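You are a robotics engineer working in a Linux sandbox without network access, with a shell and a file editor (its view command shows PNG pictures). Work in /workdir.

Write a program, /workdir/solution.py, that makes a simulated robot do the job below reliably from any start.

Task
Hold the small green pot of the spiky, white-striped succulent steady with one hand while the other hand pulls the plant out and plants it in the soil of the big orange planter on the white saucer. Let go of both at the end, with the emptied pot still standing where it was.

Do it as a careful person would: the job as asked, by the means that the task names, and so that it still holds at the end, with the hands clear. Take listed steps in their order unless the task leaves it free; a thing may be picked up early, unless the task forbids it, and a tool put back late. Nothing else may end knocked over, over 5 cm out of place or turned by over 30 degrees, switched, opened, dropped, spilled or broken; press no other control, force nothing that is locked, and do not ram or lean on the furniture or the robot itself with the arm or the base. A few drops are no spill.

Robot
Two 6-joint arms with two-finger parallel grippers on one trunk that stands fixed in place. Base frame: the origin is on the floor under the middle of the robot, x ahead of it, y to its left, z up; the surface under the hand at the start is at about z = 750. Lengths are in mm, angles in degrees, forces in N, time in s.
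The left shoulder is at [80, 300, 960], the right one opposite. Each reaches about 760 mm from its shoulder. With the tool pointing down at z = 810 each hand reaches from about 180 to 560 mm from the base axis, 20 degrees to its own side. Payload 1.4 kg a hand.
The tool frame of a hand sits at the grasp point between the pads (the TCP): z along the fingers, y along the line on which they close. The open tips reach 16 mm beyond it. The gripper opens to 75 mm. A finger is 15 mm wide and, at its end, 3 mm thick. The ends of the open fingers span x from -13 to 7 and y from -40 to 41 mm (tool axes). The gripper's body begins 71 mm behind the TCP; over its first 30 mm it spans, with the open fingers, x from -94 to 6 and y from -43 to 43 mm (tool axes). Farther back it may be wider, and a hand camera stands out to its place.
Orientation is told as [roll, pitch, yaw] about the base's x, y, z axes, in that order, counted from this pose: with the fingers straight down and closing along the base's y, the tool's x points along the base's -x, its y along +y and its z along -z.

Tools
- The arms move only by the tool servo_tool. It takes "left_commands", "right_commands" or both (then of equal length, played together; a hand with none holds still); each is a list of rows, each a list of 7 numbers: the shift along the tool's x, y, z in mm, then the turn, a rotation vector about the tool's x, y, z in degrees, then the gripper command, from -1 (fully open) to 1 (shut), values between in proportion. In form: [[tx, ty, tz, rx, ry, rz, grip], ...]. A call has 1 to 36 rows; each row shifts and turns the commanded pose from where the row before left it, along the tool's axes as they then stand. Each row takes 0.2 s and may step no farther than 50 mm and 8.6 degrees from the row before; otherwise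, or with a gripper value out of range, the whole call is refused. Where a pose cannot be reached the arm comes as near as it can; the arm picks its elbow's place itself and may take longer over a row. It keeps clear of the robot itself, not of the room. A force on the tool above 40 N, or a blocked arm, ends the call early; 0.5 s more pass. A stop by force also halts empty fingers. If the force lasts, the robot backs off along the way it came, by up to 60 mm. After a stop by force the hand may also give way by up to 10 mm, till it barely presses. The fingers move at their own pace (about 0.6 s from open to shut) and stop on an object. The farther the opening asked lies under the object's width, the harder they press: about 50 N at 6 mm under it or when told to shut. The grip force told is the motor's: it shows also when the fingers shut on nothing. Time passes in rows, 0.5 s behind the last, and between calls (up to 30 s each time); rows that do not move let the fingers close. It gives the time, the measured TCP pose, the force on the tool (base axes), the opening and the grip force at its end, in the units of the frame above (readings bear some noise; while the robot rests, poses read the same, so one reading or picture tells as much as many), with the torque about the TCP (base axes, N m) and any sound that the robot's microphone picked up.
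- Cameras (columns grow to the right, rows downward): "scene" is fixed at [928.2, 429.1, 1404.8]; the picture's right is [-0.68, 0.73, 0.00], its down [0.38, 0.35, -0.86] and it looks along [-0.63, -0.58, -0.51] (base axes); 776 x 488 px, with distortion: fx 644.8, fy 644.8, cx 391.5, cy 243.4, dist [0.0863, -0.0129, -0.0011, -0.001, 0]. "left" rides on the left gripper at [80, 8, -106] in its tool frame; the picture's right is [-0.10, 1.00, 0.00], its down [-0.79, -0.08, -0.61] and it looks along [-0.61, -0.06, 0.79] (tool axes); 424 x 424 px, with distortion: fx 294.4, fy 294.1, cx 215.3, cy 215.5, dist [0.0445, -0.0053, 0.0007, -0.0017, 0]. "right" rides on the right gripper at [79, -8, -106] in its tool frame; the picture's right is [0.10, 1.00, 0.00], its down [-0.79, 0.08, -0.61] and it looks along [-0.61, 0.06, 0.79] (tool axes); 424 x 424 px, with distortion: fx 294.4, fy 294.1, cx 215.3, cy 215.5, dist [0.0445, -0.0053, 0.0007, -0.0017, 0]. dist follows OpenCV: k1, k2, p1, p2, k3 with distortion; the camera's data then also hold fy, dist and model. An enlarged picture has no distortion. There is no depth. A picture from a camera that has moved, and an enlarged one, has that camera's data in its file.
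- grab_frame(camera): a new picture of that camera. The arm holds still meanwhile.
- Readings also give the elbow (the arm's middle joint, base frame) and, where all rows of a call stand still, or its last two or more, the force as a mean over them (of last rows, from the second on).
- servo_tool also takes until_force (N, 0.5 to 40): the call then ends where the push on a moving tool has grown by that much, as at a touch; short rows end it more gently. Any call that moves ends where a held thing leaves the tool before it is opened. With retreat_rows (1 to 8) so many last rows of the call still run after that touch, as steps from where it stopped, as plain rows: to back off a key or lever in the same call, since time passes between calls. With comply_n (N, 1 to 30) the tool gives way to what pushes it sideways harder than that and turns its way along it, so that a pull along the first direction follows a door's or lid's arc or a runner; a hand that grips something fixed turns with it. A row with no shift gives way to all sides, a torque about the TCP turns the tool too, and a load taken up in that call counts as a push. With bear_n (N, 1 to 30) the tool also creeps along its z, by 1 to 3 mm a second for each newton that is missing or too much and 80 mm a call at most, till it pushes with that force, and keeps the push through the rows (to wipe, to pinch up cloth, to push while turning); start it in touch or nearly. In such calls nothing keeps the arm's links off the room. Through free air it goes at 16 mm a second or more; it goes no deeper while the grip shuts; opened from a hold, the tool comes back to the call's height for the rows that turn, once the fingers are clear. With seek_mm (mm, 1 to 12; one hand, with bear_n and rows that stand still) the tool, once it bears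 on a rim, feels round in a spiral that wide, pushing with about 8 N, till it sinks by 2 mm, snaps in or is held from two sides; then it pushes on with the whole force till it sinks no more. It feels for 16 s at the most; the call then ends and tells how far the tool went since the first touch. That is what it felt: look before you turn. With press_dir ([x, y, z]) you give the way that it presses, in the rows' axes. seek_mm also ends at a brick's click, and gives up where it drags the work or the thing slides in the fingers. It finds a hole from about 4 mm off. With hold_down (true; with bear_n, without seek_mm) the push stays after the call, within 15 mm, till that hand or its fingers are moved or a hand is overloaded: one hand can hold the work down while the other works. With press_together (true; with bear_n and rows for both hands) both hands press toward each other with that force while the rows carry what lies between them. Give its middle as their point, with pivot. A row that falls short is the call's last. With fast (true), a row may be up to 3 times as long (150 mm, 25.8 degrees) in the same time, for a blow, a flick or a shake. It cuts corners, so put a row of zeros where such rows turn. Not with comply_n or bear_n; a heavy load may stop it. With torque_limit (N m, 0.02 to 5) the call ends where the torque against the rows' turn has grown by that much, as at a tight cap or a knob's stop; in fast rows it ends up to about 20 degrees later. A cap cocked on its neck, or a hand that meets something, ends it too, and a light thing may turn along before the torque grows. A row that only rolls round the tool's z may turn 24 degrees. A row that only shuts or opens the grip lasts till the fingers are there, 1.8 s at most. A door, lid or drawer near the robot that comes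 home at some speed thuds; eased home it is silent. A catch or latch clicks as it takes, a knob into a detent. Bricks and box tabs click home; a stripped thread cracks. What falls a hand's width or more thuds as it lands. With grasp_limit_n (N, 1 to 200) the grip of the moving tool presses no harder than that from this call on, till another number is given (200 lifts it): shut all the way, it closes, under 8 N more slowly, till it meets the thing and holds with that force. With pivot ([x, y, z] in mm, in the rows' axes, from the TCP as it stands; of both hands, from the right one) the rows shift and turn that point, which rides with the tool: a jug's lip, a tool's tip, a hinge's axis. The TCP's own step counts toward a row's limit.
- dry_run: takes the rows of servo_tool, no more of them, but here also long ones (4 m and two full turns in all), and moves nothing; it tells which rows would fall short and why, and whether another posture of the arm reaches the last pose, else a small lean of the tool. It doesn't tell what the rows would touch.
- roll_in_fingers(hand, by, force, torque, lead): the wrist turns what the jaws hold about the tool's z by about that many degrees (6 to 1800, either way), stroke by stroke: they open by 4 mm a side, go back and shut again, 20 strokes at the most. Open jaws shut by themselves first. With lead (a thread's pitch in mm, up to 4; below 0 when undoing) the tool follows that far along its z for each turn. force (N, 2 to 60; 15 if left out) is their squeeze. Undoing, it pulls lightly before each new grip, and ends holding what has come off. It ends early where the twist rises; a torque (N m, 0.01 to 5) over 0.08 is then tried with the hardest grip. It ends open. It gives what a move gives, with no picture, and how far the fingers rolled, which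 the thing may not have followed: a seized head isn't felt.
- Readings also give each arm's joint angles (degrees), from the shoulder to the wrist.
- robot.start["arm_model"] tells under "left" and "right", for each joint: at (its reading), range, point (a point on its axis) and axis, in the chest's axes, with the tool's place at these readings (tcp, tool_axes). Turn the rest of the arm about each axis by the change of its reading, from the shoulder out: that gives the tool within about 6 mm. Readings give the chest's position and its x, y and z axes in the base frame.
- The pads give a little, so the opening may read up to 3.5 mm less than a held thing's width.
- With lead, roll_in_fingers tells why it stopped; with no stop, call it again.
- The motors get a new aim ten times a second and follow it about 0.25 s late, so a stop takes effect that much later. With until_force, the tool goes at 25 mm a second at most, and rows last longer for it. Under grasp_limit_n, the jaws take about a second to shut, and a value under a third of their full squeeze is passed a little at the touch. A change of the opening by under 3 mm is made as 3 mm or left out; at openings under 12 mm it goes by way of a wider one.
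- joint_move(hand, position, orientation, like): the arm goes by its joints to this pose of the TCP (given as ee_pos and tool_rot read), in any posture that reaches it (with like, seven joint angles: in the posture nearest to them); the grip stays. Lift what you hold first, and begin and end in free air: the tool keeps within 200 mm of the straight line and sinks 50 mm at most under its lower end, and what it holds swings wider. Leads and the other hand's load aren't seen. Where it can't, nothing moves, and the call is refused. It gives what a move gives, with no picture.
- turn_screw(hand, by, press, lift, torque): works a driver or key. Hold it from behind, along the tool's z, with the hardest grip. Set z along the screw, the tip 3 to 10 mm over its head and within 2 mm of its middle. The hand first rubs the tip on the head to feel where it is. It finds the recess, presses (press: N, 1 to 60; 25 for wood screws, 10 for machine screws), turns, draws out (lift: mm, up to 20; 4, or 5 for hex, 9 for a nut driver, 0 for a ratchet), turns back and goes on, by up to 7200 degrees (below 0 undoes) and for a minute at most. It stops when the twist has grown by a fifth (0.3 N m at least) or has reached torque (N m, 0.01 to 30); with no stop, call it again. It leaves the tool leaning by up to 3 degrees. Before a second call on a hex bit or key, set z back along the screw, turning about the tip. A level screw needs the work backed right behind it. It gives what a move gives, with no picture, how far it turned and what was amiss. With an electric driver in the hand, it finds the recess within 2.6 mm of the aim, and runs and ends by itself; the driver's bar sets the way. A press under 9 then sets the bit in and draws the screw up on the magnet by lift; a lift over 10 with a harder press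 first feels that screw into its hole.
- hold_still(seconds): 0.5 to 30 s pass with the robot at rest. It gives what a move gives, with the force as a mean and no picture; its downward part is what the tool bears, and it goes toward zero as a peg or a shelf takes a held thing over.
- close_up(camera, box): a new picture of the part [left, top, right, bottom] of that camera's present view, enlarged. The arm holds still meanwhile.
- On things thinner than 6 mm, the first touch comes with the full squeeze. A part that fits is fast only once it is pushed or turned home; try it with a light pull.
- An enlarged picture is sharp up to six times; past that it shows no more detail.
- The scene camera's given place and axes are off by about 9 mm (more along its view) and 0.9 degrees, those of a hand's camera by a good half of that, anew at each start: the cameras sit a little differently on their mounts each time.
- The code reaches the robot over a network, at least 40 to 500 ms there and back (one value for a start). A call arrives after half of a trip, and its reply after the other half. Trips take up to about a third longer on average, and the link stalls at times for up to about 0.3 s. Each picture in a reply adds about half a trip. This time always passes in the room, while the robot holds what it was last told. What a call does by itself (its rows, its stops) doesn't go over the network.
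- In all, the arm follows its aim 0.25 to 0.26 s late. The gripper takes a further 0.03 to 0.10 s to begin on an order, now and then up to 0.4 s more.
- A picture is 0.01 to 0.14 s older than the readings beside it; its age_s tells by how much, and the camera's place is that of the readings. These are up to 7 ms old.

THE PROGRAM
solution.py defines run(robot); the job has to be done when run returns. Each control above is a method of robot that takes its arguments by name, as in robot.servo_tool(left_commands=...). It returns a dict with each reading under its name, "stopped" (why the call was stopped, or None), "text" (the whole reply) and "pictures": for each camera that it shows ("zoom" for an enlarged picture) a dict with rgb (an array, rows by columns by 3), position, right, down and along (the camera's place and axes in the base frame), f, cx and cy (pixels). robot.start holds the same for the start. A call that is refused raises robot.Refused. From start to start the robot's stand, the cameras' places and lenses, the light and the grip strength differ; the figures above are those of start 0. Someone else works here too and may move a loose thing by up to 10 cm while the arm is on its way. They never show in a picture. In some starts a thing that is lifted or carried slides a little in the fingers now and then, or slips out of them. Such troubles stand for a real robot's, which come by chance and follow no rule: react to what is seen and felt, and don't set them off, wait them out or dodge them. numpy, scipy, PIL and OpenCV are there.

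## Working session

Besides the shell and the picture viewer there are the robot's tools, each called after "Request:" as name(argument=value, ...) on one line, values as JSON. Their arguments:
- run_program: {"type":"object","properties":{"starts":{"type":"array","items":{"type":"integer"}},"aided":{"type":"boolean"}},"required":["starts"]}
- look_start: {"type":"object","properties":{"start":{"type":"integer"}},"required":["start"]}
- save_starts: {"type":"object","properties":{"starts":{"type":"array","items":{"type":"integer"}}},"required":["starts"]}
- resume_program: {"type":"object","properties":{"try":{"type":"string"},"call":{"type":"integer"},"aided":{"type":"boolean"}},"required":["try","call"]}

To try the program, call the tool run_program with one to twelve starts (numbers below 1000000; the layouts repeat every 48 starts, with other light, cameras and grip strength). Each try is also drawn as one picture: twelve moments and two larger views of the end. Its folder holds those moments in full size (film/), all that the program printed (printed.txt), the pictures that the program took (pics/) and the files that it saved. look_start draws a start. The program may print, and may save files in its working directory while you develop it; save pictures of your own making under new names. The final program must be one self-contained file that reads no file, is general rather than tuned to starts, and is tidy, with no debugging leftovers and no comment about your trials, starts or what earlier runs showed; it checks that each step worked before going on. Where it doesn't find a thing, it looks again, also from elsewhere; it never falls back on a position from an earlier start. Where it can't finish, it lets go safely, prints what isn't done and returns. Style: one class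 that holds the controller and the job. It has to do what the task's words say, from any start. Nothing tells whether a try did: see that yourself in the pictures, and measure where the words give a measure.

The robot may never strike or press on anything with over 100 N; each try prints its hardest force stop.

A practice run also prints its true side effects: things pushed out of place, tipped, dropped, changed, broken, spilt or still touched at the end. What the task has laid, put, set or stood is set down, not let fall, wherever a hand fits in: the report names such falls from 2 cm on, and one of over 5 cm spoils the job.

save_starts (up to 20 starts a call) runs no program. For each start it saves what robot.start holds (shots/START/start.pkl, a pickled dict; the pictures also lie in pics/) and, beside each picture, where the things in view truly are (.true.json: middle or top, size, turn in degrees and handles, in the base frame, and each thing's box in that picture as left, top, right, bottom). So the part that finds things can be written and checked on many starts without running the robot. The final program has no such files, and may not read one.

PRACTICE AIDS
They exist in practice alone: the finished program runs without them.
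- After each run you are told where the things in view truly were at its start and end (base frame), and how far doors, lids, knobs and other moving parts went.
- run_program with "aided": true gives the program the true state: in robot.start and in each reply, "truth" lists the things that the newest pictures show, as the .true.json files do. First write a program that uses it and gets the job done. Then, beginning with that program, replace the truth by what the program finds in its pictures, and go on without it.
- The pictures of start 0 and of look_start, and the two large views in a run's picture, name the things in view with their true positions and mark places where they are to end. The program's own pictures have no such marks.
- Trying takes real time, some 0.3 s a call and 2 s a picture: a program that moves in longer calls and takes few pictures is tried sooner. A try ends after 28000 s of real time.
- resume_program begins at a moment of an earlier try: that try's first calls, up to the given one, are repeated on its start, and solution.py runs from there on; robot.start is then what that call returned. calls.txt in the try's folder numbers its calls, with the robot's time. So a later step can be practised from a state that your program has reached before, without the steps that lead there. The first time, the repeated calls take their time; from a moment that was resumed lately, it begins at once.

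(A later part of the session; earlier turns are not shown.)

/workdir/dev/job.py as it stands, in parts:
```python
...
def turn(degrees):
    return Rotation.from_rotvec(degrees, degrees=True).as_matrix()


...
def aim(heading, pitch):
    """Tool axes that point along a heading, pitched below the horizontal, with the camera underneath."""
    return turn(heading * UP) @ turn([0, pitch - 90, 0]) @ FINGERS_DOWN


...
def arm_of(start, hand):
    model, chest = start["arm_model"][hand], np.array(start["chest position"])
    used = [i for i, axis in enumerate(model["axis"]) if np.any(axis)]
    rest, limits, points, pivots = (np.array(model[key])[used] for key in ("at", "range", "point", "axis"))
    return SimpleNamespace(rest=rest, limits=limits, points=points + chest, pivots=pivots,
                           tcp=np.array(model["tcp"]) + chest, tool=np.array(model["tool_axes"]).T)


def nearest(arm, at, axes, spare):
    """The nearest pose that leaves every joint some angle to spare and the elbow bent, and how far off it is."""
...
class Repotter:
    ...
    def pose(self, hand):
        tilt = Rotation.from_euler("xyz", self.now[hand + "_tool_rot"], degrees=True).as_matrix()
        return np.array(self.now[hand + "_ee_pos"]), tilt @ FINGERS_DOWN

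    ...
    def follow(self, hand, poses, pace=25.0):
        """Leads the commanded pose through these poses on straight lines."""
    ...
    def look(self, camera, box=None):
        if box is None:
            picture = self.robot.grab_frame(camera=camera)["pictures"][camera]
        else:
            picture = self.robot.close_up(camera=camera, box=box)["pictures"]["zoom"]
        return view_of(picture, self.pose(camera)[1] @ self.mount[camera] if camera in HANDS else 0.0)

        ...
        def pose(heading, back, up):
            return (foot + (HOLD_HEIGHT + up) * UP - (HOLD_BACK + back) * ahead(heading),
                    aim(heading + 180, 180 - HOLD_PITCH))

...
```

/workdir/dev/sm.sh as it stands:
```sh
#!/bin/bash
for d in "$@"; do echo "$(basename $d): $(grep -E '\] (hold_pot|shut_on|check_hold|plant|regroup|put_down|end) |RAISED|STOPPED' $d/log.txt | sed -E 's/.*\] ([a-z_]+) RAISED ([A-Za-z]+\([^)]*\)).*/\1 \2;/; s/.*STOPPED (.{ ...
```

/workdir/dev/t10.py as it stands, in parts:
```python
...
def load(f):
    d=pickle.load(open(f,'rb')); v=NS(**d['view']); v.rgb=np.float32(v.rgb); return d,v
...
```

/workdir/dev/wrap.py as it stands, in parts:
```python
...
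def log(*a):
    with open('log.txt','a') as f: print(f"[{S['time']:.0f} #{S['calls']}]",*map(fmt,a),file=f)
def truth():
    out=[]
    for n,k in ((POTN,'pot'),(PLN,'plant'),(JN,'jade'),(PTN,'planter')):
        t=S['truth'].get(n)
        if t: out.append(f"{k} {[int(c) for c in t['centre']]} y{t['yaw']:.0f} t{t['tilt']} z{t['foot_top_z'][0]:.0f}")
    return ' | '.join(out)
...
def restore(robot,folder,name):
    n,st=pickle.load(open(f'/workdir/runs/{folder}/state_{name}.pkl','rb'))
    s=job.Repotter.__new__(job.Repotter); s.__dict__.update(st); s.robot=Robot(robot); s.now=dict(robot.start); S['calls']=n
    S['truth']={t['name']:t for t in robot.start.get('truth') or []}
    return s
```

```bash
cd /workdir; bash dev/sm.sh runs/049*; python3 dev/ps.py '049*'; grep -v ' fit ' runs/049_start38/log.txt | cut -c1-260 | head -40
```

```text
049_start37: hold_pot 75.00 t0 z753; shut_on 56.40 25 t2 z752; check_hold 56.40 25 t2 z945; plant 56.40 25 t3 z787; end t5 z795; 
049_start38: hold_pot 74.50 t1 z753; shut_on 56.10 25 t2 z753; STOP stopped in row 5 (right hand): the held thing left; pull_out Trouble('the right hand stopped in row 5 (right hand); [84 #73] regroup -> None 74.80 pot [612, 96, 779] y-89 t0 z750 | plant [389, -296, 26] y-14 t84 z-11 | jade [572, -101, 841] y-90 t0 z757 | planter [615, -149, 815] y-90 t0 z754 size_up Trouble('the right hand has no posture for the work'); find_fallen Trouble("the fallen plant wasn't found"); pick_up Trouble("the fallen plant wasn't found"); [128 #102] regroup -> None 74.80 pot [612, 97, 779] y-89 t0 z750 | plant [389, -296, 26] y-14 t84 z-11 | jade [572, -101, 841] y-90 t0 z757 | planter [615, -149, 815] y-90 t0 z754 size_up Trouble("what shows green there isn't the plant"); find_fallen Trouble("the fallen plant wasn't found");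 pick_up Trouble("the fallen plant wasn't found"); [173 #133] regroup -> None 74.80 pot [612, 97, 779] y-89 t0 z750 | plant [389, -296, 26] y-14 t84 z-11 | jade [572, -101, 841] y-90 t0 z757 | planter [615, -149, 815] y-90 t0 z754 size_up Trouble("what shows green there isn't the plant"); size_up Trouble("what shows green there isn't the plant"); find_fallen Trouble("the fallen plant wasn't found"); pick_up Trouble("the fallen plant wasn't found"); [227 #170] regroup -> None 74.80 pot [612, 97, 779] y-89 t0 z750 | plant [389, -296, 26] y-14 t84 z-11 | jade [572, -101, 841] y-90 t0 z757 | planter [615, -149, 815] y-90 t0 z754 size_up Trouble("what shows green there isn't the plant"); size_up Trouble("what shows green there isn't the plant"); find_fallen Trouble("the fallen plant wasn't found"); pick_up Trouble("the fallen plant wasn't found"); [278 #207] regroup -> None 74.80 pot [612, 97, 779] y-88 t0 z750 | plant [389, -296, 26] y-14 t84 z-11 | jade [572, -101, 841] y-90 t0 z757 | planter [615, -149, 815] y-90 t0 z754 [286 #210] end pot [620, 93, 779] y-89 t0 z750 | plant [389, -296, 26] y-14 t84 z-11 | jade [572, -101, 841] y-90 t0 z757 | planter [615, -149, 815] y-90 t0 z754 
049_start40: hold_pot 75.20 t0 z753; shut_on 56.40 25 t3 z752; check_hold 56.40 25 t3 z955; plant 56.40 25 t3 z789; end t4 z796; 
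049_start41: hold_pot 75.00 t0 z753; shut_on 55.20 25 t4 z752; check_hold 55.20 25 t3 z947; plant 53.00 25 t9 z791; end t11 z798; 
049_start42: hold_pot 74.90 t0 z753; shut_on 56.70 25 t1 z753; check_hold 55.60 25 t1 z957; plant 53.50 25 t4 z788; end t3 z796; 
049_start43: hold_pot 75.00 t1 z753; shut_on 56.70 25 t1 z753; check_hold 56.50 25 t1 z943; plant 53.80 25 t4 z790; end t4 z798; 
049_start44: hold_pot 75.00 t0 z753; shut_on 55.70 25 t1 z753; check_hold 55.00 25 t2 z950; plant 54.70 25 t4 z789; end t4 z799; 
049_start45: hold_pot 74.50 t1 z753; shut_on 55.80 25 t2 z753; check_hold 55.40 25 t2 z950; plant 53.40 25 t7 z790; end t12 z797; 
049_start46: hold_pot 75.00 t0 z753; shut_on 56.20 25 t4 z752; check_hold 56.20 25 t3 z958; plant 55.10 25 t5 z785; end t6 z795; 
049_start47: hold_pot 74.90 t0 z753; shut_on 56.10 25 t2 z753; check_hold 55.10 25 t1 z934; measure Trouble("the right hand doesn't see the orange planter"); measure Trouble("the right hand doesn't see the orange planter"); plant 54.10 25 t1 z792; end t4 z799; 
049_s37 t 3 2 2 3 3 3 3 3 | end t5 z795 zmin 787 f/s/u +1 -1 -1 w 56.4>56.2 dz 92 off [ 24 -11] [27 -9] P [0 0]
049_s40 t 2 3 2 3 2 2 3 3 | end t4 z796 zmin 789 f/s/u -3 -2 -1 w 56.4>56.0 dz 82 off [ 11 -16] [ 16 -14] P [0 0]
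049_s41 t 3 4 7 8 9 9 9 | end t11 z798 zmin 791 f/s/u +0 -5 +4 w 53.9>53.0 dz 82 off [ 13 -22] [ 21 -17] P [-1  1]
049_s42 t 1 1 1 1 0 1 1 4 | end t3 z796 zmin 788 f/s/u +1 -4 +2 w 55.3>53.5 dz 81 off [ 14 -19] [ 21 -17] P [-3  2]
049_s43 t 1 1 1 0 1 0 4 | end t4 z798 zmin 790 f/s/u +0 -5 +2 w 55.2>53.8 dz 90 off [ 10 -20] [ 17 -21] P [-5  4]
049_s44 t 3 3 4 4 4 4 4 4 | end t4 z799 zmin 789 f/s/u -1 -1 -2 w 54.7>54.7 dz 87 off [ 18 -22] [ 21 -18] P [ 0 -1]
049_s45 t 2 2 4 4 7 7 7 7 | end t12 z797 zmin 790 f/s/u -1 -6 +4 w 55.4>53.4 dz 84 off [ 12 -18] [ 16 -19] P [0 0]
049_s46 t 4 4 4 4 4 4 4 5 5 | end t6 z795 zmin 785 f/s/u -1 -3 -1 w 56.0>55.1 dz 84 off [ 15 -16] [ 20 -12] P [-1  0]
049_s47 t 3 2 2 2 3 2 2 1 | end t4 z799 zmin 792 f/s/u -1 -2 +1 w 55.1>54.1 dz 102 off [ 10 -19] [ 16 -12] P [-2  1]
[0 #0] start pot [610, 100, 779] y-90 t0 z750 | plant [610, 98, 806] y-90 t0 z753 | jade [572, -101, 841] y-90 t0 z757 | planter [615, -149, 815] y-90 t0 z754
[1 #1] jaws left -> 26.20 
[3 #3] jaws left -> 75.10 
[3 #4] find_fingers left -> None [ 0.8 -3.3 -1.3] 
[4 #5] jaws right -> 25.80 
[5 #7] jaws right -> 74.50 
[5 #8] find_fingers right -> None [ 3.2 -2.1 -3.6] 
[5 #10] spot scene pot -> ([627.1  75.3 750. ] 0.17) 
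[5 #12] spot scene planter -> ([ 631.2 -166.6  754. ] -1.28) 
[13 #15] measure right planter -> ([ 617.9 -151.5  752.4] -0.46) lean R[ 3.2 -0.4  0. ] 
[19 #20] measure right planter -> ([ 613.8 -148.5  756.2] 3.11) lean R[2.9 0.4 0. ] 
[22 #22] survey_planter -> None [ 613.8 -148.5  756.2] [  9.5 -10.3  -0. ] 60.32 pot [610, 100, 779] y-90 t0 z750 | plant [610, 98, 806] y-90 t0 z753 | jade [572, -101, 841] y-90 t0 z757 | planter [615, -149, 815] y-90 t0 z754
[32 #30] measure left pot -> ([611.5  97.1 750.1] -1.05) lean R[ 0.1 -1.5  0. ] 
[37 #35] measure left pot -> ([612.1  96.4 749. ] -1.19) lean R[ 0.  -1.6  0. ] 
[39 #38] measure left pot -> ([610.1  95.9 749.4] -1.27) lean R[-0.2 -1.7  0. ] 
[50 #45] jaws left -> 45.90 
[51 #46] hold_pot -> None 74.50 pot [613, 99, 779] y-89 t1 z750 | plant [612, 97, 807] y-89 t1 z753 | jade [572, -101, 841] y-90 t0 z757 | planter [615, -149, 815] y-90 t0 z754
[56 #50] measure right pot -> ([616.7 105.3 752.1] 0.61) lean R[3.  0.6 0. ] 
[60 #55] measure right pot -> ([612.  105.4 755.6] 1.15) lean R[3.6 0.2 0. ] 
[64 #59] measure right pot -> ([612.6 105.8 756.6] 1.43) lean R[3.5 0.5 0. ] 
[69 #62] jaws right -> 56.10 
[69 #62] shut_on -> None 56.10 25 [-1.3 -0.  -6.5] R[-0.3  0.2 -0.2] pot [613, 99, 779] y-89 t1 z750 | plant [613, 95, 807] y-89 t2 z753 | jade [572, -101, 841] y-90 t0 z757 | planter [615, -149, 815] y-90 t0 z754
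[81 #70] STOPPED stopped in row 5 (right hand): the held thing left the tool; the commanded pose is now the measured one
[81 #70] pull_out RAISED Trouble('the right hand stopped in row 5 (right hand): the held thing left the tool') pot [612, 96, 779] y-89 t1 z750 | plant [382, -193, 119] y54 t159 z57 | jade [572, -101, 841] y-90 t0 z757 | planter [615, -149, 815] y-90 t0 z754
[81 #71] jaws right -> 4.40 
[83 #72] jaws right -> 74.80 
[84 #73] regroup -> None 74.80 pot [612, 96, 779] y-89 t0 z750 | plant [389, -296, 26] y-14 t84 z-11 | jade [572, -101, 841] y-90 t0 z757 | planter [615, -149, 815] y-90 t0 z754
[88 #77] measure right pot -> ([615.5  99.7 752.4] -0.47) lean R[3.3 0.5 0. ] 
[94 #81]     rosette 39 0.15 [  0.  68. 117.] -129
[100 #85]     rosette 40 0.10 [  0. 146.  11.] -90
[105 #88]     rosette 41 0.19 [  0. 178.  82.] 174
[110 #91]     rosette 42 0.00 [ 0. 46. 84.] -90
[116 #94]     rosette 43 0.00 [   0. -125.  141.] 21
[121 #97]     rosette 44 0.24 [  0.  22. 142.] 0
[125 #100] size_up RAISED Trouble('the right hand has no posture for the work') pot [612, 97, 779] y-89 t0 z750 | plant [389, -296, 26] y-14 t84 z-11 | jade [572, -101, 841] y-90 t0 z757 | planter [615, -149, 815] y-90 t0 z754
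[125 #100] find_fallen RAISED Trouble("the fallen plant wasn't found") pot [612, 97, 779] y-89 t0 z750 | plant [389, -296, 26] y-14 t84 z-11 | jade [572, -101, 841] y-90 t0 z757 | planter [615, -149, 815] y-90 t0 z754
[125 #100] pick_up RAISED Trouble("the fallen plant wasn't found") pot [612, 97, 779] y-89 t0 z750 | plant [389, -296, 26] y-14 t84 z-11 | jade [572, -101, 841] y-90 t0 z757 | planter [615, -149, 815] y-90 t0 z754
[127 #101] jaws right -> 74.80 
[128 #102] regroup -> None 74.80 pot [612, 97, 779] y-89 t0 z750 | plant [389, -296, 26] y-14 t84 z-11 | jade [572, -101, 841] y-90 t0 z757 | planter [615, -149, 815] y-90 t0 z754
[133 #106] measure right pot -> ([615.2 100.3 752. ] -0.28) lean R[3.3 0.3 0. ] 
```

View /workdir/runs/049_start38/film.png

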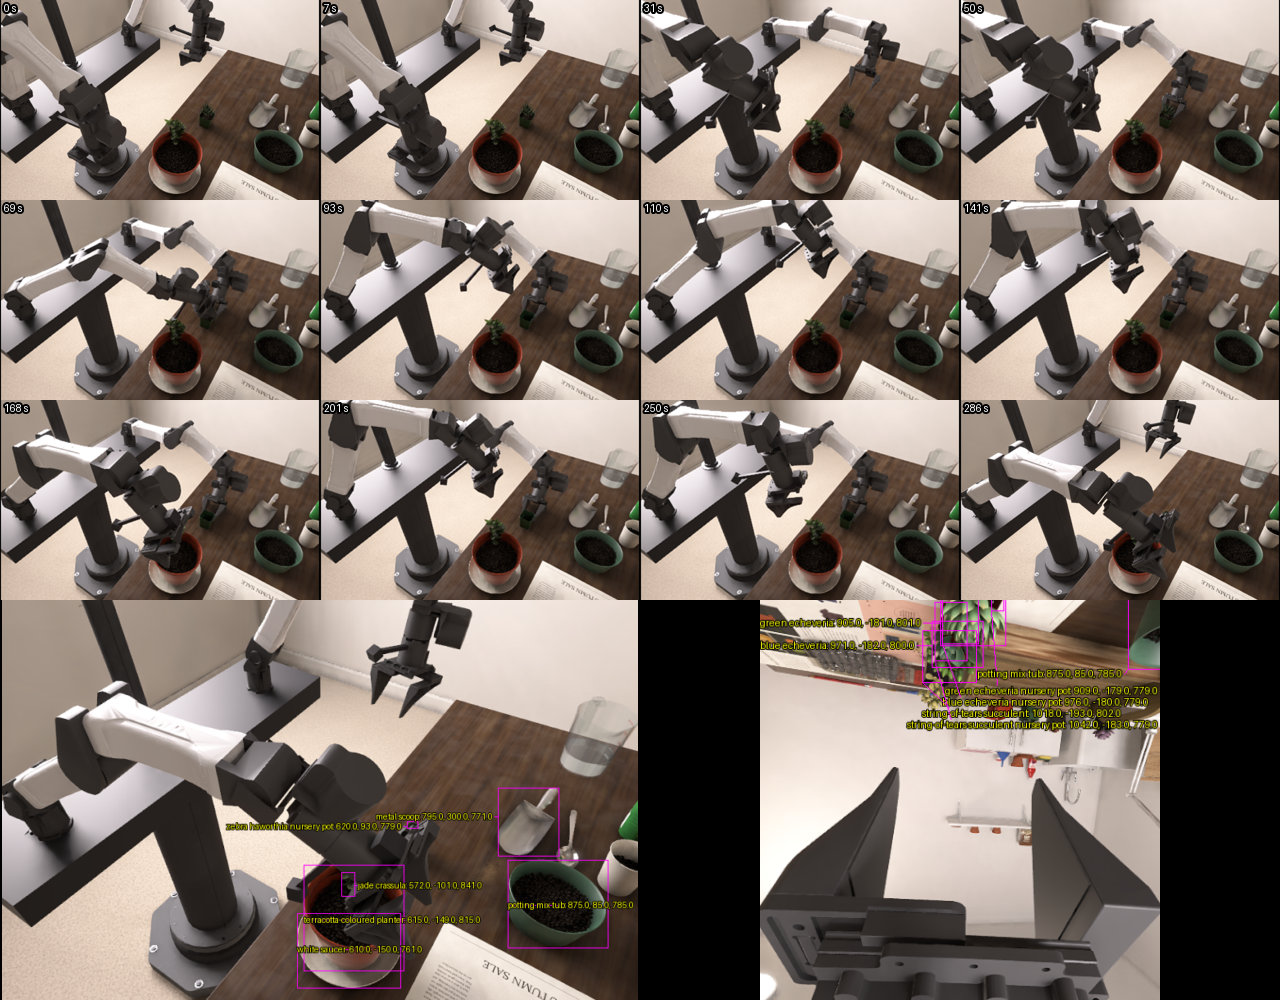

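```bash
cd /workdir; grep -E '#(6[0-9]|7[0-3])\]' runs/049_start38/moves.txt | cut -c1-330; echo; grep -E '#(6[0-9]|7[0-9])\]' runs/049_start37/moves.txt | cut -c1-330; ls runs/049_start38 | head -30; tail -5 runs/049_start38/moves.txt | cut -c1-330
```

```text
[66 #60] r 5 p [616.2 108.3 846.9] c-p [ 0.2  0.7 -7.3] rot [-0.3  0.8 -0.2] F [-8.  -5.3  1. ] q [ 34.8  62.7   0.   64.9 -15.2  83.9   0.4] w 74.5 | pot [613, 99, 779] y-89 t1 z750 | plant [613, 97, 807] y-89 t1 z753 | jade [572, -101, 841] y-90 t0 z757 | planter [615, -149, 815] y-90 t0 z754
[67 #61] r 1 p [616.2 108.7 840.1] c-p [ 0.   0.6 -5.9] rot [-0.3  0.3 -0.2] F [-8.4 -6.6  1.6] q [ 34.8  63.8   0.   63.8 -14.3  83.8   0.7] w 74.5 | pot [613, 99, 779] y-89 t1 z750 | plant [613, 97, 807] y-89 t1 z753 | jade [572, -101, 841] y-90 t0 z757 | planter [615, -149, 815] y-90 t0 z754
[69 #62] r 1 p [615.3 110.9 840.8] c-p [ 0.9 -1.6 -6.6] rot [-0.6  0.4 -0.3] F [-5.7 -3.9  1.5] q [ 35.   63.8   0.   63.8 -14.4  83.8   1. ] w 56.1 | pot [613, 99, 779] y-89 t1 z750 | plant [613, 95, 807] y-89 t2 z753 | jade [572, -101, 841] y-90 t0 z757 | planter [615, -149, 815] y-90 t0 z754
[70 #63] r 4 p [615.7 109.8 841.6] c-p [ 0.5 -0.5  7.6] rot [-0.3  0.1 -0.2] F [-0.6  0.4 -1.9] q [ 34.9  63.7   0.   63.4 -13.5  83.9   1. ] w 56.1 | pot [613, 99, 779] y-89 t1 z750 | plant [613, 94, 807] y-89 t2 z753 | jade [572, -101, 841] y-90 t0 z757 | planter [615, -149, 815] y-90 t0 z754
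[72 #64] r 4 p [614.6 108.  847.8] c-p [ 1.1  2.  16.4] rot [ 0.5 -0.9  0. ] F [ 3.7  2.2 -3.5] q [ 34.9  62.7   0.   63.  -11.2  84.1   0.9] w 56.1 | pot [612, 96, 779] y-89 t0 z750 | plant [612, 92, 813] y-89 t2 z759 | jade [572, -101, 841] y-90 t0 z757 | planter [615, -149, 815] y-90 t0 z754
[73 #65] r 4 p [613.4 108.3 860. ] c-p [ 1.6  2.9 19.2] rot [ 1.1 -1.4  0.3] F [ 6.6  4.5 -3.8] q [35.  61.2  0.  62.9 -9.7 84.2  0.8] w 56.1 | pot [612, 96, 779] y-89 t0 z750 | plant [611, 92, 825] y-89 t1 z771 | jade [572, -101, 841] y-90 t0 z757 | planter [615, -149, 815] y-90 t0 z754
[74 #66] r 4 p [612.7 110.3 877.3] c-p [ 2.6  2.  16.9] rot [ 1.1 -1.4  0. ] F [ 5.1  4.1 -2.1] q [35.  59.5  0.  62.9 -8.8 83.8  0.9] w 56.1 | pot [612, 96, 779] y-89 t0 z750 | plant [611, 94, 842] y-89 t2 z788 | jade [572, -101, 841] y-90 t0 z757 | planter [615, -149, 815] y-90 t0 z754
[76 #67] r 4 p [611.6 108.7 886.3] c-p [ 4.4  3.2 22.9] rot [ 1.6 -2.   0. ] F [-4.7 -4.1 -1.7] q [35.  58.3  0.  62.6 -6.8 83.9  0.9] w 56.1 | pot [612, 96, 779] y-89 t0 z750 | plant [609, 93, 852] y-89 t2 z797 | jade [572, -101, 841] y-90 t0 z757 | planter [615, -149, 815] y-90 t0 z754
[77 #68] r 4 p [613.  109.4 900.6] c-p [ 4.6  3.2 23.6] rot [ 1.7 -2.2  0.1] F [10.9  6.4 -3.1] q [35.  57.5  0.  61.1 -4.9 84.   1.1] w 56.1 | pot [612, 96, 779] y-89 t0 z750 | plant [610, 94, 865] y-89 t2 z811 | jade [572, -101, 841] y-90 t0 z757 | planter [615, -149, 815] y-90 t0 z754
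[79 #69] r 3 p [612.2 108.3 905. ] c-p [ 5.9  4.5 28.4] rot [ 2.1 -2.9  0.3] F [-1.7 -1.2 -3.6] q [35.  57.   0.  60.6 -3.4 84.1  1.1] w 56.1 | pot [612, 96, 779] y-89 t0 z750 | plant [609, 93, 870] y-89 t2 z816 | jade [572, -101, 841] y-90 t0 z757 | planter [615, -149, 815] y-90 t0 z754
[81 #70] r 14 p [586.9  89.  963.9] c-p [0. 0. 0.] rot [0. 0. 0.] F [-0.2 -1.1 -1.2] q [34.8 44.3  0.  71.2 -2.6 83.6  0.8] w 27.2 | pot [612, 96, 779] y-89 t1 z750 | plant [382, -193, 119] y54 t159 z57 | jade [572, -101, 841] y-90 t0 z757 | planter [615, -149, 815] y-90 t0 z754
[81 #71] r 1 p [586.   89.8 963.3] c-p [ 0.9 -0.8  0.6] rot [ 0.1 -0.1 -0.1] F [-0.7 -0.8 -1.9] q [34.9 44.3  0.  71.2 -2.5 83.7  0.8] w 4.4 | pot [612, 96, 779] y-89 t0 z750 | plant [389, -296, 26] y-14 t84 z-11 | jade [572, -101, 841] y-90 t0 z757 | planter [615, -149, 815] y-90 t0 z754
[83 #72] r 1 p [586.7  88.7 963.3] c-p [0.2 0.3 0.6] rot [ 0.1 -0.1 -0. ] F [-1.1 -0.1 -0.1] q [34.8 44.3  0.  71.2 -2.5 83.6  0.8] w 74.8 | pot [612, 96, 779] y-89 t0 z750 | plant [389, -296, 26] y-14 t84 z-11 | jade [572, -101, 841] y-90 t0 z757 | planter [615, -149, 815] y-90 t0 z754
[84 #73] r 3 p [586.5  88.7 984.2] c-p [ 0.4  0.3 15.8] rot [ 0.8 -1.2 -0. ] F [-0.3  0.1 -2.7] q [34.8 44.1  0.  65.8  4.6 83.6  0.8] w 74.8 | pot [612, 96, 779] y-89 t0 z750 | plant [389, -296, 26] y-14 t84 z-11 | jade [572, -101, 841] y-90 t0 z757 | planter [615, -149, 815] y-90 t0 z754

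[73 #60] r 4 p [559.  114.9 888.9] c-p [ 2.   3.3 19.2] rot [ 1.3 -1.6  0. ] F [ 1.7  1.  -3.1] q [ 39.7  48.7   0.   81.6 -17.7  89.9  -0.5] w 56.4 | pot [559, 96, 779] y-89 t0 z750 | plant [558, 92, 839] y-89 t2 z784 | jade [522, -101, 841] y-90 t0 z757 | planter [565, -149, 815] y-90 t0 z754
[74 #61] r 4 p [559.3 114.6 901.2] c-p [ 2.5  4.1 21.9] rot [ 1.7 -2.   0. ] F [ 0.   0.4 -3.8] q [ 39.7  47.4   0.   81.  -15.9  89.8  -0.5] w 56.4 | pot [559, 96, 779] y-89 t0 z750 | plant [558, 93, 851] y-89 t2 z796 | jade [522, -101, 841] y-90 t0 z757 | planter [565, -149, 815] y-90 t0 z754
[76 #62] r 4 p [558.  113.3 909.5] c-p [ 4.4  6.1 28.6] rot [ 2.6 -2.9  0.1] F [ 1.4  2.5 -4.5] q [ 39.7  46.3   0.   80.2 -13.3  89.8  -0.5] w 56.4 | pot [560, 97, 779] y-89 t0 z750 | plant [556, 91, 859] y-89 t2 z804 | jade [522, -101, 841] y-90 t0 z757 | planter [565, -149, 815] y-90 t0 z754
[78 #63] r 4 p [558.8 113.2 916.4] c-p [ 5.2  7.8 35.2] rot [ 3.4 -3.6  0.4] F [-1.7 -1.7 -4.5] q [ 39.7  45.8   0.   79.5 -12.   90.1  -0.5] w 56.4 | pot [560, 98, 779] y-89 t0 z750 | plant [557, 91, 866] y-89 t2 z811 | jade [522, -101, 841] y-90 t0 z757 | planter [565, -149, 815] y-90 t0 z754
[79 #64] r 3 p [559.5 113.8 921.8] c-p [ 5.4  9.  38.2] rot [ 3.9 -4.1  0.4] F [-0.5 -1.9 -4. ] q [ 39.7  45.5   0.   78.8 -11.4  90.   -0.5] w 56.4 | pot [561, 99, 780] y-89 t0 z750 | plant [558, 92, 871] y-89 t2 z816 | jade [522, -101, 841] y-90 t0 z757 | planter [565, -149, 815] y-90 t0 z754
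[82 #65] r 12 p [ 498.8   64.6 1048.6] c-p [-2.8  0.3  6.4] rot [ 0.2 -0.6  0.2] F [ 3.3  2.7 -1.5] q [39.7 20.8  0.  89.   2.4 89.9 -0.1] w 56.4 | pot [563, 99, 780] y-89 t1 z751 | plant [497, 46, 1000] y-89 t2 z945 | jade [522, -101, 841] y-90 t0 z757 | planter [565, -149, 815] y-90 t0 z754
[89 #69] r 20 p [ 586.3 -143.8 1055.5] c-p [ 2.  -0.4 -0.5] rot [ 0.3 -0.2  0.6] F [ 0.4  0.6 -0.5] q [  3.8  37.2   0.   55.7  44.5  33.5 -46.9] w 56.4 | pot [562, 99, 780] y-89 t1 z750 | plant [589, -159, 1018] y-58 t2 z963 | jade [522, -101, 841] y-90 t0 z757 | planter [565, -149, 815] y-90 t0 z754
[91 #70] r 7 p [ 588.3 -144.   980.8] c-p [-0.  -0.2  7.8] rot [ 0.5 -1.6  0.5] F [ 5.4 -0.2  1.2] q [  3.8  37.8   0.   71.2  29.8  33.5 -47. ] w 56.4 | pot [562, 99, 779] y-89 t1 z750 | plant [590, -159, 943] y-58 t3 z887 | jade [522, -101, 841] y-90 t0 z757 | planter [565, -149, 815] y-90 t0 z754
[92 #71] r 1 p [ 588.  -143.7  981.9] c-p [ 0.3 -0.6 12.5] rot [ 0.7 -1.8  0.3] F [ 4.1  1.  -2.2] q [  3.7  37.7   0.   71.2  29.9  33.1 -47.8] w 56.4 | pot [562, 99, 779] y-89 t1 z750 | plant [590, -159, 944] y-57 t3 z889 | jade [522, -101, 841] y-90 t0 z757 | planter [565, -149, 815] y-90 t0 z754
[93 #72] r 1 p [ 587.6 -143.9  985.2] c-p [ 0.8 -0.8 14.2] rot [ 0.6 -2.1  0.2] F [ 3.2  0.7 -1.5] q [  3.6  37.5   0.   71.2  29.9  32.8 -47.8] w 56.4 | pot [562, 99, 779] y-89 t1 z750 | plant [590, -159, 947] y-57 t3 z892 | jade [522, -101, 841] y-90 t0 z757 | planter [565, -149, 815] y-90 t0 z754
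[95 #73] r 7 p [ 586.4 -144.1  942.5] c-p [ 1.9 -0.1 -5.9] rot [-0.1 -0.   0.1] F [ 0.5 -0.1  1.7] q [  3.6  38.4   0.   79.8  19.4  32.8 -47.3] w 56.4 | pot [562, 99, 779] y-89 t1 z750 | plant [589, -160, 906] y-57 t3 z851 | jade [522, -101, 841] y-90 t0 z757 | planter [565, -149, 815] y-90 t0 z754
[96 #74] r 1 p [ 586.7 -144.3  936.9] c-p [ 1.7 -0.3 -4.8] rot [-0.1 -0.3  0.3] F [0.  0.  0.9] q [  3.6  39.    0.   80.   18.9  32.8 -47.4] w 56.4 | pot [562, 99, 779] y-89 t1 z750 | plant [589, -160, 900] y-57 t3 z845 | jade [522, -101, 841] y-90 t0 z757 | planter [565, -149, 815] y-90 t0 z754
[102 #76] r 22 p [ 585.  -144.5  923.2] c-p [ 1.   0.7 -3.1] rot [0.1 0.3 0.3] F [-8.1  1.8 -0.9] q [  3.7  39.1   0.   83.2  15.1  33.  -47.8] w 56.4 | pot [563, 99, 779] y-89 t1 z750 | plant [588, -160, 886] y-57 t2 z832 | jade [522, -101, 841] y-90 t0 z757 | planter [565, -149, 815] y-90 t0 z754
[108 #78] r 21 p [ 585.4 -141.6  914.8] c-p [-0.1  0.2 -6.7] rot [0.1 0.5 0.5] F [-10.3   0.2  -0.2] q [  4.   39.9   0.   84.1  12.9  33.3 -47. ] w 56.4 | pot [563, 99, 779] y-89 t1 z750 | plant [589, -158, 878] y-57 t2 z823 | jade [522, -101, 841] y-90 t0 z758 | planter [565, -149, 815] y-90 t0 z754
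calls.txt
f01.pkl
f02.pkl
f03.pkl
f04.pkl
f05.pkl
f06.pkl
f07.pkl
f08.pkl
f09.pkl
f10.pkl
f11.pkl
f12.pkl
f13.pkl
f14.pkl
f15.pkl
f16.pkl
f17.pkl
f18.pkl
f19.pkl
f20.pkl
f21.pkl
f22.pkl
f23.pkl
f24.pkl
f25.pkl
f26.pkl
f27.pkl
f28.pkl
f29.pkl
[277 #206] r 1 p [ 724.2 -210.2 1006. ] c-p [ 0.7  1.1 -6. ] rot [-0.   0.5 -0.3] F [-2.8 -1.3 -0.2] q [ 7.  55.2  0.  36.6 27.9 87.5  2.1] w 74.8 | pot [612, 97, 779] y-88 t0 z750 | plant [389, -296, 26] y-14 t84 z-11 | jade [572, -101, 841] y-90 t0 z757 | planter [615, -149, 815] y-90 t0 z754
[278 #207] r 1 p [ 724.2 -210.1 1006. ] c-p [ 0.7  1.  -6. ] rot [-0.   0.5 -0.3] F [-3.3 -0.4 -0.1] q [ 7.  55.2  0.  36.6 27.9 87.5  2.1] w 74.8 | pot [612, 97, 779] y-88 t0 z750 | plant [389, -296, 26] y-14 t84 z-11 | jade [572, -101, 841] y-90 t0 z757 | planter [615, -149, 815] y-90 t0 z754
[279 #208] l 3 p [612.6 115.  798.5] c-p [ -2.7   0.6 -10.3] rot [0.2 0.3 0. ] F [-9.  -0.4  0.4] q [  3.5  80.4   0.   35.4  54.1  43.4 100.9] w 45.6 | pot [615, 97, 789] y-88 t1 z760 | plant [389, -296, 26] y-14 t84 z-11 | jade [572, -101, 841] y-90 t0 z757 | planter [615, -149, 815] y-90 t0 z754
[280 #209] l 1 p [613.1 114.7 797.1] c-p [-3.2  0.9 -8.9] rot [0.2 0.6 0. ] F [ 4.7  0.3 -0.7] q [  3.5  80.6   0.   35.4  53.6  43.4 101. ] w 74.8 | pot [620, 93, 779] y-89 t0 z750 | plant [389, -296, 26] y-14 t84 z-11 | jade [572, -101, 841] y-90 t0 z757 | planter [615, -149, 815] y-90 t0 z754
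[286 #210] l 26 p [433.8 299.6 934.4] c-p [-3.8  0.4 -4.4] rot [1.  0.1 0.1] F [ 2.8 -1.  -0.3] q [-10.8  28.8   0.   81.3  73.6  79.6  68.8] w 74.8 | pot [620, 93, 779] y-89 t0 z750 | plant [389, -296, 26] y-14 t84 z-11 | jade [572, -101, 841] y-90 t0 z757 | planter [615, -149, 815] y-90 t0 z754
```

```bash
cd /workdir; for s in 37 38 40 41 42 43 44 45 46 47; do echo "== $s"; grep -E '\] l ' runs/049_start$s/moves.txt | tail -7 | sed -E 's/ q \[[^]]*\]//; s/\| plant.*//; s/ rot \[[^]]*\]//' ; done
```

```text
== 37
[43 #37] l 1 p [554.5 116.9 788.4] c-p [ 1.3 -2.   7.8] F [10.3  0.1 -3.9] w 75.0 | pot [560, 100, 779] y-90 t0 z750 
[44 #38] l 2 p [553.3 117.1 787.2] c-p [ 1.2 -0.2  1.2] F [-3.7 -0.2  1.3] w 75.0 | pot [560, 100, 779] y-90 t0 z750 
[47 #39] l 1 p [552.9 117.3 786.7] c-p [ 1.6 -0.4  1.7] F [-2.1 -1.1  0.2] w 45.2 | pot [559, 100, 779] y-89 t0 z750 
[48 #40] l 3 p [554.  116.8 785.5] c-p [ 0.5  0.1 -9.1] F [-8.7 -0.8  4.2] w 45.2 | pot [560, 99, 779] y-89 t0 z750 
[146 #92] l 3 p [557.7 115.8 787. ] c-p [-0.7 -0.3 -0.7] F [3.7 0.1 0.5] w 45.2 | pot [563, 98, 779] y-89 t1 z750 
[147 #93] l 1 p [556.8 115.8 787.1] c-p [ 0.2 -0.3 -0.8] F [ 4.   1.1 -0.3] w 75.0 | pot [563, 98, 779] y-89 t0 z750 
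[152 #94] l 24 p [431.8 298.  926.5] c-p [-1.8  2.   3.5] F [9.3 0.6 0.7] w 75.0 | pot [563, 98, 779] y-89 t0 z750 
== 38
[46 #43] l 1 p [607.  116.2 788.7] c-p [ 1.  -2.4  6.8] F [14.7  1.1 -3.9] w 75.1 | pot [610, 100, 779] y-90 t0 z750 
[47 #44] l 2 p [605.4 117.6 787. ] c-p [ 1.6 -1.4  1.7] F [-4.9  1.3  0.2] w 75.1 | pot [610, 100, 779] y-90 t0 z750 
[50 #45] l 1 p [606.5 118.2 788.2] c-p [ 0.5 -2.   0.5] F [-3.4  0.3  0.6] w 45.9 | pot [609, 100, 779] y-89 t0 z750 
[51 #46] l 3 p [610.5 117.4 787.5] c-p [ -3.5  -1.2 -10.8] F [-7.7  0.2  6. ] w 45.9 | pot [613, 99, 779] y-89 t1 z750 
[279 #208] l 3 p [612.6 115.  798.5] c-p [ -2.7   0.6 -10.3] F [-9.  -0.4  0.4] w 45.6 | pot [615, 97, 789] y-88 t1 z760 
[280 #209] l 1 p [613.1 114.7 797.1] c-p [-3.2  0.9 -8.9] F [ 4.7  0.3 -0.7] w 74.8 | pot [620, 93, 779] y-89 t0 z750 
[286 #210] l 26 p [433.8 299.6 934.4] c-p [-3.8  0.4 -4.4] F [ 2.8 -1.  -0.3] w 74.8 | pot [620, 93, 779] y-89 t0 z750 
== 40
[40 #38] l 1 p [563.9 118.6 788.6] c-p [ 1.8 -1.9  8.6] F [ 7.2  0.5 -2.2] w 74.4 | pot [560, 100, 779] y-90 t0 z750 
[41 #39] l 2 p [563.7 119.1 788.1] c-p [ 0.2 -0.5  0.5] F [ 4.2  0.5 -0.7] w 74.4 | pot [560, 100, 779] y-90 t0 z750 
[43 #40] l 1 p [564.7 118.6 790.1] c-p [-0.8  0.  -1.5] F [-3.3 -0.9  1.8] w 46.4 | pot [560, 100, 779] y-90 t0 z750 
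[45 #41] l 3 p [564.8 118.4 789.6] c-p [ -0.9   0.2 -13. ] F [-11.2  -0.3   4.3] w 46.4 | pot [560, 99, 779] y-90 t0 z750 
[130 #88] l 3 p [566.5 116.  790.3] c-p [ 0.1  0.3 -0.7] F [ 2.6  1.3 -0.1] w 46.4 | pot [561, 97, 779] y-90 t0 z750 
[131 #89] l 1 p [566.4 116.  790.1] c-p [ 0.2  0.3 -0.5] F [-0.5 -0.1  0.1] w 75.2 | pot [561, 96, 779] y-90 t0 z750 
[137 #90] l 24 p [432.4 298.6 927.6] c-p [-2.4  1.4  2.4] F [6.8 1.  1.3] w 75.2 | pot [561, 96, 779] y-90 t0 z750 
== 41
[36 #35] l 1 p [505.6 114.9 784.6] c-p [-3.9 -4.   0.5] F [ 6.   2.  -1.6] w 75.0 | pot [510, 100, 779] y-90 t0 z750 
[37 #36] l 2 p [506.1 115.8 784.2] c-p [-0.5 -0.9  0.4] F [0.3 0.7 1.4] w 75.0 | pot [510, 100, 779] y-90 t0 z750 
[40 #37] l 1 p [506.2 115.6 784.5] c-p [-0.6 -0.7  0.1] F [ 2.2  1.2 -0.1] w 45.3 | pot [510, 100, 779] y-90 t0 z750 
[41 #38] l 4 p [506.4 115.7 783.6] c-p [ -0.8  -0.8 -11. ] F [-3.3  0.6  5.5] w 45.3 | pot [511, 100, 779] y-90 t0 z750 
[129 #84] l 3 p [508.1 115.6 785.5] c-p [-0.1 -0.6 -1.2] F [-2.1  0.1  1.9] w 45.3 | pot [512, 100, 780] y-90 t0 z751 
[130 #85] l 1 p [508.2 115.9 785.3] c-p [-0.2 -0.9 -1. ] F [0.  0.2 0.7] w 75.0 | pot [513, 100, 779] y-90 t0 z750 
[135 #86] l 22 p [428.3 297.5 925.5] c-p [1.7 2.5 4.5] F [-4.9 -1.9 -1.5] w 75.0 | pot [513, 100, 779] y-90 t0 z750 
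== 42
[43 #41] l 1 p [554.7 117.2 793. ] c-p [-0.8 -1.1 -2.9] F [0.6 0.5 0.8] w 74.9 | pot [560, 100, 779] y-90 t0 z750 
[44 #42] l 1 p [554.6 117.2 792.8] c-p [0.1 0.  0.2] F [ 4.3  0.8 -1.1] w 74.9 | pot [560, 100, 779] y-90 t0 z750 
[46 #43] l 1 p [554.5 117.5 793.5] c-p [ 0.2 -0.3 -0.5] F [0.4 0.2 0.5] w 46.2 | pot [559, 100, 779] y-89 t0 z750 
[48 #44] l 4 p [556.  116.4 792.8] c-p [ -1.3   0.8 -11.8] F [-6.5  0.3  3.7] w 46.2 | pot [561, 99, 779] y-89 t0 z750 
[137 #93] l 3 p [557.6 115.1 793.6] c-p [-0.4  0.  -0.8] F [2.7 0.5 0.8] w 45.8 | pot [563, 97, 780] y-90 t1 z750 
[138 #94] l 1 p [556.6 115.  792.2] c-p [0.6 0.1 0.6] F [3.6 0.3 0. ] w 74.9 | pot [563, 96, 779] y-90 t0 z750 
[144 #95] l 24 p [433.1 298.  925. ] c-p [-3.1  2.   5. ] F [3.8 0.4 0. ] w 74.9 | pot [563, 96, 779] y-90 t0 z750 
== 43
[39 #37] l 1 p [506.6 121.4 794.1] c-p [ 1.9 -1.8  4.5] F [-2.3 -0.4 -0.2] w 75.0 | pot [510, 100, 779] y-90 t0 z750 
[40 #38] l 2 p [506.6 122.1 793.8] c-p [ 0.  -0.7  0.3] F [-0.8 -0.4  0.5] w 75.0 | pot [510, 100, 779] y-90 t0 z750 
[43 #39] l 1 p [507.3 122.1 794.2] c-p [-0.7 -0.7 -0.1] F [ 1.9  0.8 -0.6] w 45.8 | pot [510, 100, 779] y-90 t0 z750 
[44 #40] l 3 p [508.1 121.5 793.4] c-p [ -1.5  -0.1 -11.3] F [-2.7  0.1  4.1] w 45.8 | pot [511, 99, 779] y-90 t1 z750 
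[133 #88] l 3 p [509.7 119.5 794.5] c-p [ 0.1 -0.2 -1.2] F [-2.8 -0.3  0.2] w 45.8 | pot [512, 96, 780] y-90 t1 z750 
[134 #89] l 1 p [509.7 119.5 794.4] c-p [ 0.1 -0.2 -1.1] F [-2.9 -0.4  1.3] w 74.8 | pot [512, 96, 779] y-90 t0 z750 
[139 #90] l 21 p [431.3 299.4 926.7] c-p [-1.3  0.6  3.3] F [ 3.6  0.7 -0.8] w 74.8 | pot [512, 96, 779] y-90 t0 z750 
== 44
[46 #39] l 1 p [553.1 114.  787.8] c-p [ 1.1 -1.4  7.3] F [11.9  0.5 -4.7] w 75.0 | pot [560, 100, 779] y-90 t0 z750 
[47 #40] l 2 p [551.9 114.5 786.2] c-p [ 1.2 -0.5  1.6] F [-2.1  0.  -0.4] w 75.0 | pot [560, 100, 779] y-90 t0 z750 
[50 #41] l 1 p [553.5 114.6 787.2] c-p [-0.4 -0.6  0.6] F [0.8 0.2 0.6] w 45.5 | pot [559, 100, 779] y-89 t0 z750 
[52 #42] l 4 p [554.  114.3 786.2] c-p [ -0.9  -0.3 -10.4] F [-5.   1.5  3.7] w 45.5 | pot [559, 99, 779] y-89 t0 z750 
[150 #92] l 3 p [556.  112.6 788.4] c-p [-0.5  0.  -2.1] F [-2.8  0.   0.2] w 45.4 | pot [561, 97, 781] y-90 t1 z751 
[151 #93] l 1 p [556.3 112.7 788.3] c-p [-0.8 -0.1 -2. ] F [-3.  -0.5  1.6] w 75.0 | pot [561, 95, 779] y-90 t0 z750 
[157 #94] l 24 p [432.5 298.5 925.7] c-p [-2.5  1.5  4.3] F [ 0.2 -0.7 -0.2] w 75.0 | pot [561, 95, 779] y-90 t0 z750 
== 45
[39 #36] l 1 p [564.3 118.1 785.9] c-p [-2.8 -2.7 -0.1] F [ 2.3  1.2 -0.9] w 74.8 | pot [560, 100, 779] y-90 t0 z750 
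[40 #37] l 1 p [564.2 119.3 785.8] c-p [ 0.1 -1.2  0.1] F [-12.6  -0.5   1.8] w 74.8 | pot [560, 100, 779] y-90 t0 z750 
[43 #38] l 1 p [566.1 118.4 787.2] c-p [-1.8 -0.3 -1.3] F [-1.2  0.5  1.9] w 45.9 | pot [564, 99, 779] y-93 t0 z750 
[44 #39] l 3 p [568.  119.1 786.5] c-p [ -3.7  -1.  -12.6] F [-6.5  0.3  3.3] w 45.9 | pot [566, 98, 779] y-93 t1 z750 
[135 #88] l 3 p [567.2 116.5 787. ] c-p [ 0.9 -0.1 -0.3] F [-10.2  -1.4   2.2] w 45.9 | pot [565, 95, 779] y-93 t1 z750 
[136 #89] l 1 p [567.2 116.3 787.2] c-p [ 0.9  0.1 -0.5] F [-0.4  0.  -0.4] w 74.8 | pot [565, 95, 779] y-93 t0 z750 
[142 #90] l 24 p [433.  297.9 926. ] c-p [-3.   2.1  4. ] F [7.7 0.6 0.5] w 74.8 | pot [565, 95, 779] y-93 t0 z750 
== 46
[47 #38] l 1 p [552.3 116.  789.8] c-p [ 1.2 -0.4  6.1] F [ 4.6  0.5 -1.9] w 75.0 | pot [560, 100, 779] y-90 t0 z750 
[48 #39] l 2 p [552.2 116.3 788.7] c-p [ 0.1 -0.3  1.1] F [ 3.7  0.7 -0.6] w 75.0 | pot [560, 100, 779] y-90 t0 z750 
[51 #40] l 1 p [552.5 116.1 789.2] c-p [-0.2 -0.1  0.6] F [ 1.  -0.1 -0.3] w 45.6 | pot [558, 100, 779] y-88 t0 z750 
[52 #41] l 4 p [552.8 116.4 788.5] c-p [ -0.5  -0.4 -10.7] F [-4.6 -0.1  2.8] w 45.8 | pot [558, 99, 779] y-88 t0 z750 
[154 #88] l 3 p [554.4 115.5 789.4] c-p [ 0.2 -1.  -1.1] F [-0.9 -0.6 -0.9] w 45.6 | pot [560, 98, 780] y-89 t1 z750 
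[155 #89] l 1 p [554.2 115.6 789.2] c-p [ 0.4 -1.1 -0.9] F [-3.4 -1.1 -0.1] w 74.6 | pot [560, 98, 779] y-89 t0 z750 
[160 #90] l 24 p [432.6 297.8 926.9] c-p [-2.6  2.2  3.1] F [9.1 0.3 1. ] w 74.6 | pot [560, 98, 779] y-89 t0 z750 
== 47
[37 #36] l 1 p [559.8 113.1 781.5] c-p [-0.  -1.5  0.2] F [ 3.5  0.1 -0.1] w 74.9 | pot [560, 100, 779] y-90 t0 z750 
[38 #37] l 1 p [559.7 113.6 781. ] c-p [ 0.1 -0.5  0.5] F [-0.4  0.4 -0.4] w 74.9 | pot [560, 100, 779] y-90 t0 z750 
[41 #38] l 1 p [560.1 113.8 780.9] c-p [-0.3 -0.7  0.6] F [0.3 0.2 0.4] w 45.5 | pot [559, 100, 779] y-90 t0 z750 
[42 #39] l 4 p [562.1 113.3 780.2] c-p [ -2.3  -0.2 -10.7] F [-6.3  0.4  2.5] w 45.5 | pot [561, 99, 779] y-90 t0 z750 
[132 #88] l 3 p [565.  111.6 782.9] c-p [-1.8 -0.  -2.7] F [8.2 0.7 0.2] w 45.5 | pot [564, 97, 781] y-90 t1 z752 
[134 #89] l 1 p [564.9 111.5 782.6] c-p [-1.7  0.1 -2.4] F [0.2 0.4 1.2] w 74.6 | pot [565, 96, 779] y-90 t0 z750 
[139 #90] l 25 p [432.  298.6 927.1] c-p [-2.   1.4  2.9] F [ 1.8 -0.5 -1.2] w 74.6 | pot [565, 96, 779] y-90 t0 z750 
```

```bash
cd /workdir; sed -n 60,72p runs/049_start38/calls.txt | cut -c1-200; ls runs/049_start38/state*; cat dev/exp12.py; cat > dev/exp15.py <<'E'
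import wrap as W,job,numpy as np
from job import *
def run(robot):
    P=eval(open('/workdir/dev/params.txt').read())
    s=W.restore(robot,P['folder'],'shut_on'); print(P)
    at,axes=s.pose('right'); s.command['right']=(at+P['cp'],turn(P['rot'])@axes)
    at,axes=s.command['right'][0],axes
    try:
        s.follow('right',[(at+np.array(d),axes) for d in P['path']],12)
    except Trouble as t: print('TROUBLE',t)
    s.robot.hold_still(seconds=1); s.look('scene')
    W.log('end',W.truth())
E
echo "dict(folder='049_start38',cp=(5.9,4.5,28.4),rot=(2.1,-2.9,0.3),path=[(-38,-32,45),(-69,-58,122)])" > dev/params.txt
cat > solution.py <<'E'
import sys; sys.path.insert(0,'/workdir/dev')
from exp15 import run
E
python3 - <<'E'
import sys,pickle,numpy as np
sys.path.insert(0,'/workdir/dev')
from job import *
st=pickle.load(open('/workdir/shots/0/start.pkl','rb'))
arm=arm_of(st,'right')
for pot in ((510,50),(560,100),(610,100),(610,150)):
    for d in ((0,0),(0,-55),(-15,-55),(-30,-60)):
        print(pot,d,[round(nearest(arm,np.array([pot[0]+4+d[0],pot[1]+3+d[1],z]),aim(40,25),4.0)[1]) for z in (835,905,960,1010,1055)])
E
```

```text
60 66.4 s servo_tool
61 67.2 s servo_tool
62 68.7 s servo_tool
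63 70.1 s servo_tool
64 71.6 s servo_tool
65 73.1 s servo_tool
66 74.5 s servo_tool
67 76.0 s servo_tool
68 77.4 s servo_tool
69 78.7 s servo_tool
70 80.6 s servo_tool
71 81.4 s servo_tool
72 82.8 s servo_tool
runs/049_start38/state_102.pkl
runs/049_start38/state_133.pkl
runs/049_start38/state_170.pkl
runs/049_start38/state_207.pkl
runs/049_start38/state_210.pkl
runs/049_start38/state_22.pkl
runs/049_start38/state_46.pkl
runs/049_start38/state_62.pkl
runs/049_start38/state_73.pkl
runs/049_start38/state_hold_pot.pkl
runs/049_start38/state_regroup.pkl
runs/049_start38/state_release_pot.pkl
runs/049_start38/state_shut_on.pkl
runs/049_start38/state_survey_planter.pkl
import wrap as W,job,numpy as np
from job import *
def run(robot):
    P=eval(open('/workdir/dev/params.txt').read())
    s=W.restore(robot,P['folder'],P.get('state','shut_on')); print(P)
    try:
        if P.get('sync'): s.command['right']=s.pose('right'); s.command['left']=s.pose('left')
        if 'drop' in P:
            with suppress(Trouble):
                s.jaws('right',0,GRIP_FORCE)
                at,axes=s.command['right']
                s.follow('right',[(at+85*UP,axes),(at+np.array(P['drop'],float),turn(P.get('tip',[0,0,0]))@axes)],8)
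            s.opening['right']=OPEN; s.play('right',[np.zeros(6)]*3); s.held=None; s.slipped=True
        s.regroup()
        if P.get('full'): s.persist(s.transplant,s.regroup,times=4); s.release_plant(); s.release_pot(); s.check_result()
        else: getattr(s,P.get('do','take_plant'))(); s.check_hold()
    except Trouble as t: print('TROUBLE',t)
    W.log('end',W.truth())
(510, 50) (0, 0) [0, 0, 0, 0, 0]
(510, 50) (0, -55) [0, 0, 0, 0, 0]
(510, 50) (-15, -55) [0, 0, 0, 0, 0]
(510, 50) (-30, -60) [0, 0, 0, 0, 0]
(560, 100) (0, 0) [0, 0, 0, 0, 0]
(560, 100) (0, -55) [0, 0, 0, 0, 0]
(560, 100) (-15, -55) [0, 0, 0, 0, 0]
(560, 100) (-30, -60) [0, 0, 0, 0, 0]
(610, 100) (0, 0) [0, 0, 0, 0, 3]
(610, 100) (0, -55) [0, 0, 0, 0, 0]
(610, 100) (-15, -55) [0, 0, 0, 0, 0]
(610, 100) (-30, -60) [0, 0, 0, 0, 0]
(610, 150) (0, 0) [0, 0, 2, 6, 11]
(610, 150) (0, -55) [0, 0, 0, 0, 3]
(610, 150) (-15, -55) [0, 0, 0, 0, 0]
(610, 150) (-30, -60) [0, 0, 0, 0, 0]
```

Request:
resume_program(try="049_start38", call=69, aided=true)

```text
start 38: the program ran to its end; ended at 83 s after 3 calls; force stops 0; side effects: haworthia on the floor; pot spare is still touched; haworthia was dropped, not set down; picture: runs/050_start38/film.png
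truly, at the start (base frame, mm): zebra haworthia nursery pot middle [610.0, 100.0, 779.0], turned -90.0 degrees; zebra haworthia middle [610.0, 98.0, 806.0], turned -90.0 degrees; jade crassula middle [572.0, -101.0, 841.0], turned -90.0 degrees; terracotta-coloured planter middle [615.0, -149.0, 815.0], turned -90.0 degrees; white saucer middle [610.0, -150.0, 761.0], turned -90.0 degrees; metal scoop middle [795.0, 300.0, 771.0], turned 82.0 degrees
truly, at the end (base frame, mm): zebra haworthia nursery pot middle [612.0, 96.0, 779.0], turned -89.0 degrees; zebra haworthia middle [751.0, -204.0, 24.0], turned 93.0 degrees; jade crassula middle [572.0, -101.0, 841.0], turned -90.0 degrees; metal scoop middle [795.0, 300.0, 771.0], turned 82.0 degrees; potting mix tub middle [875.0, 85.0, 785.0], turned -90.0 degrees; terracotta-coloured planter middle [615.0, -149.0, 815.0], turned -90.0 degrees; white saucer middle [610.0, -150.0, 761.0], turned -90.0 degrees; spoon middle [872.0, 300.0, 759.0], turned -84.0 degrees; gravel cup middle [965.0, 230.0, 793.0], turned -90.0 degrees; green echeveria nursery pot middle [909.0, -179.0, 779.0], turned -89.0 degrees
{'folder': '049_start38', 'cp': (5.9, 4.5, 28.4), 'rot': (2.1, -2.9, 0.3), 'path': [(-38, -32, 45), (-69, -58, 122)]}
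TROUBLE the right hand stopped in row 5 (right hand): the held thing left the tool
```

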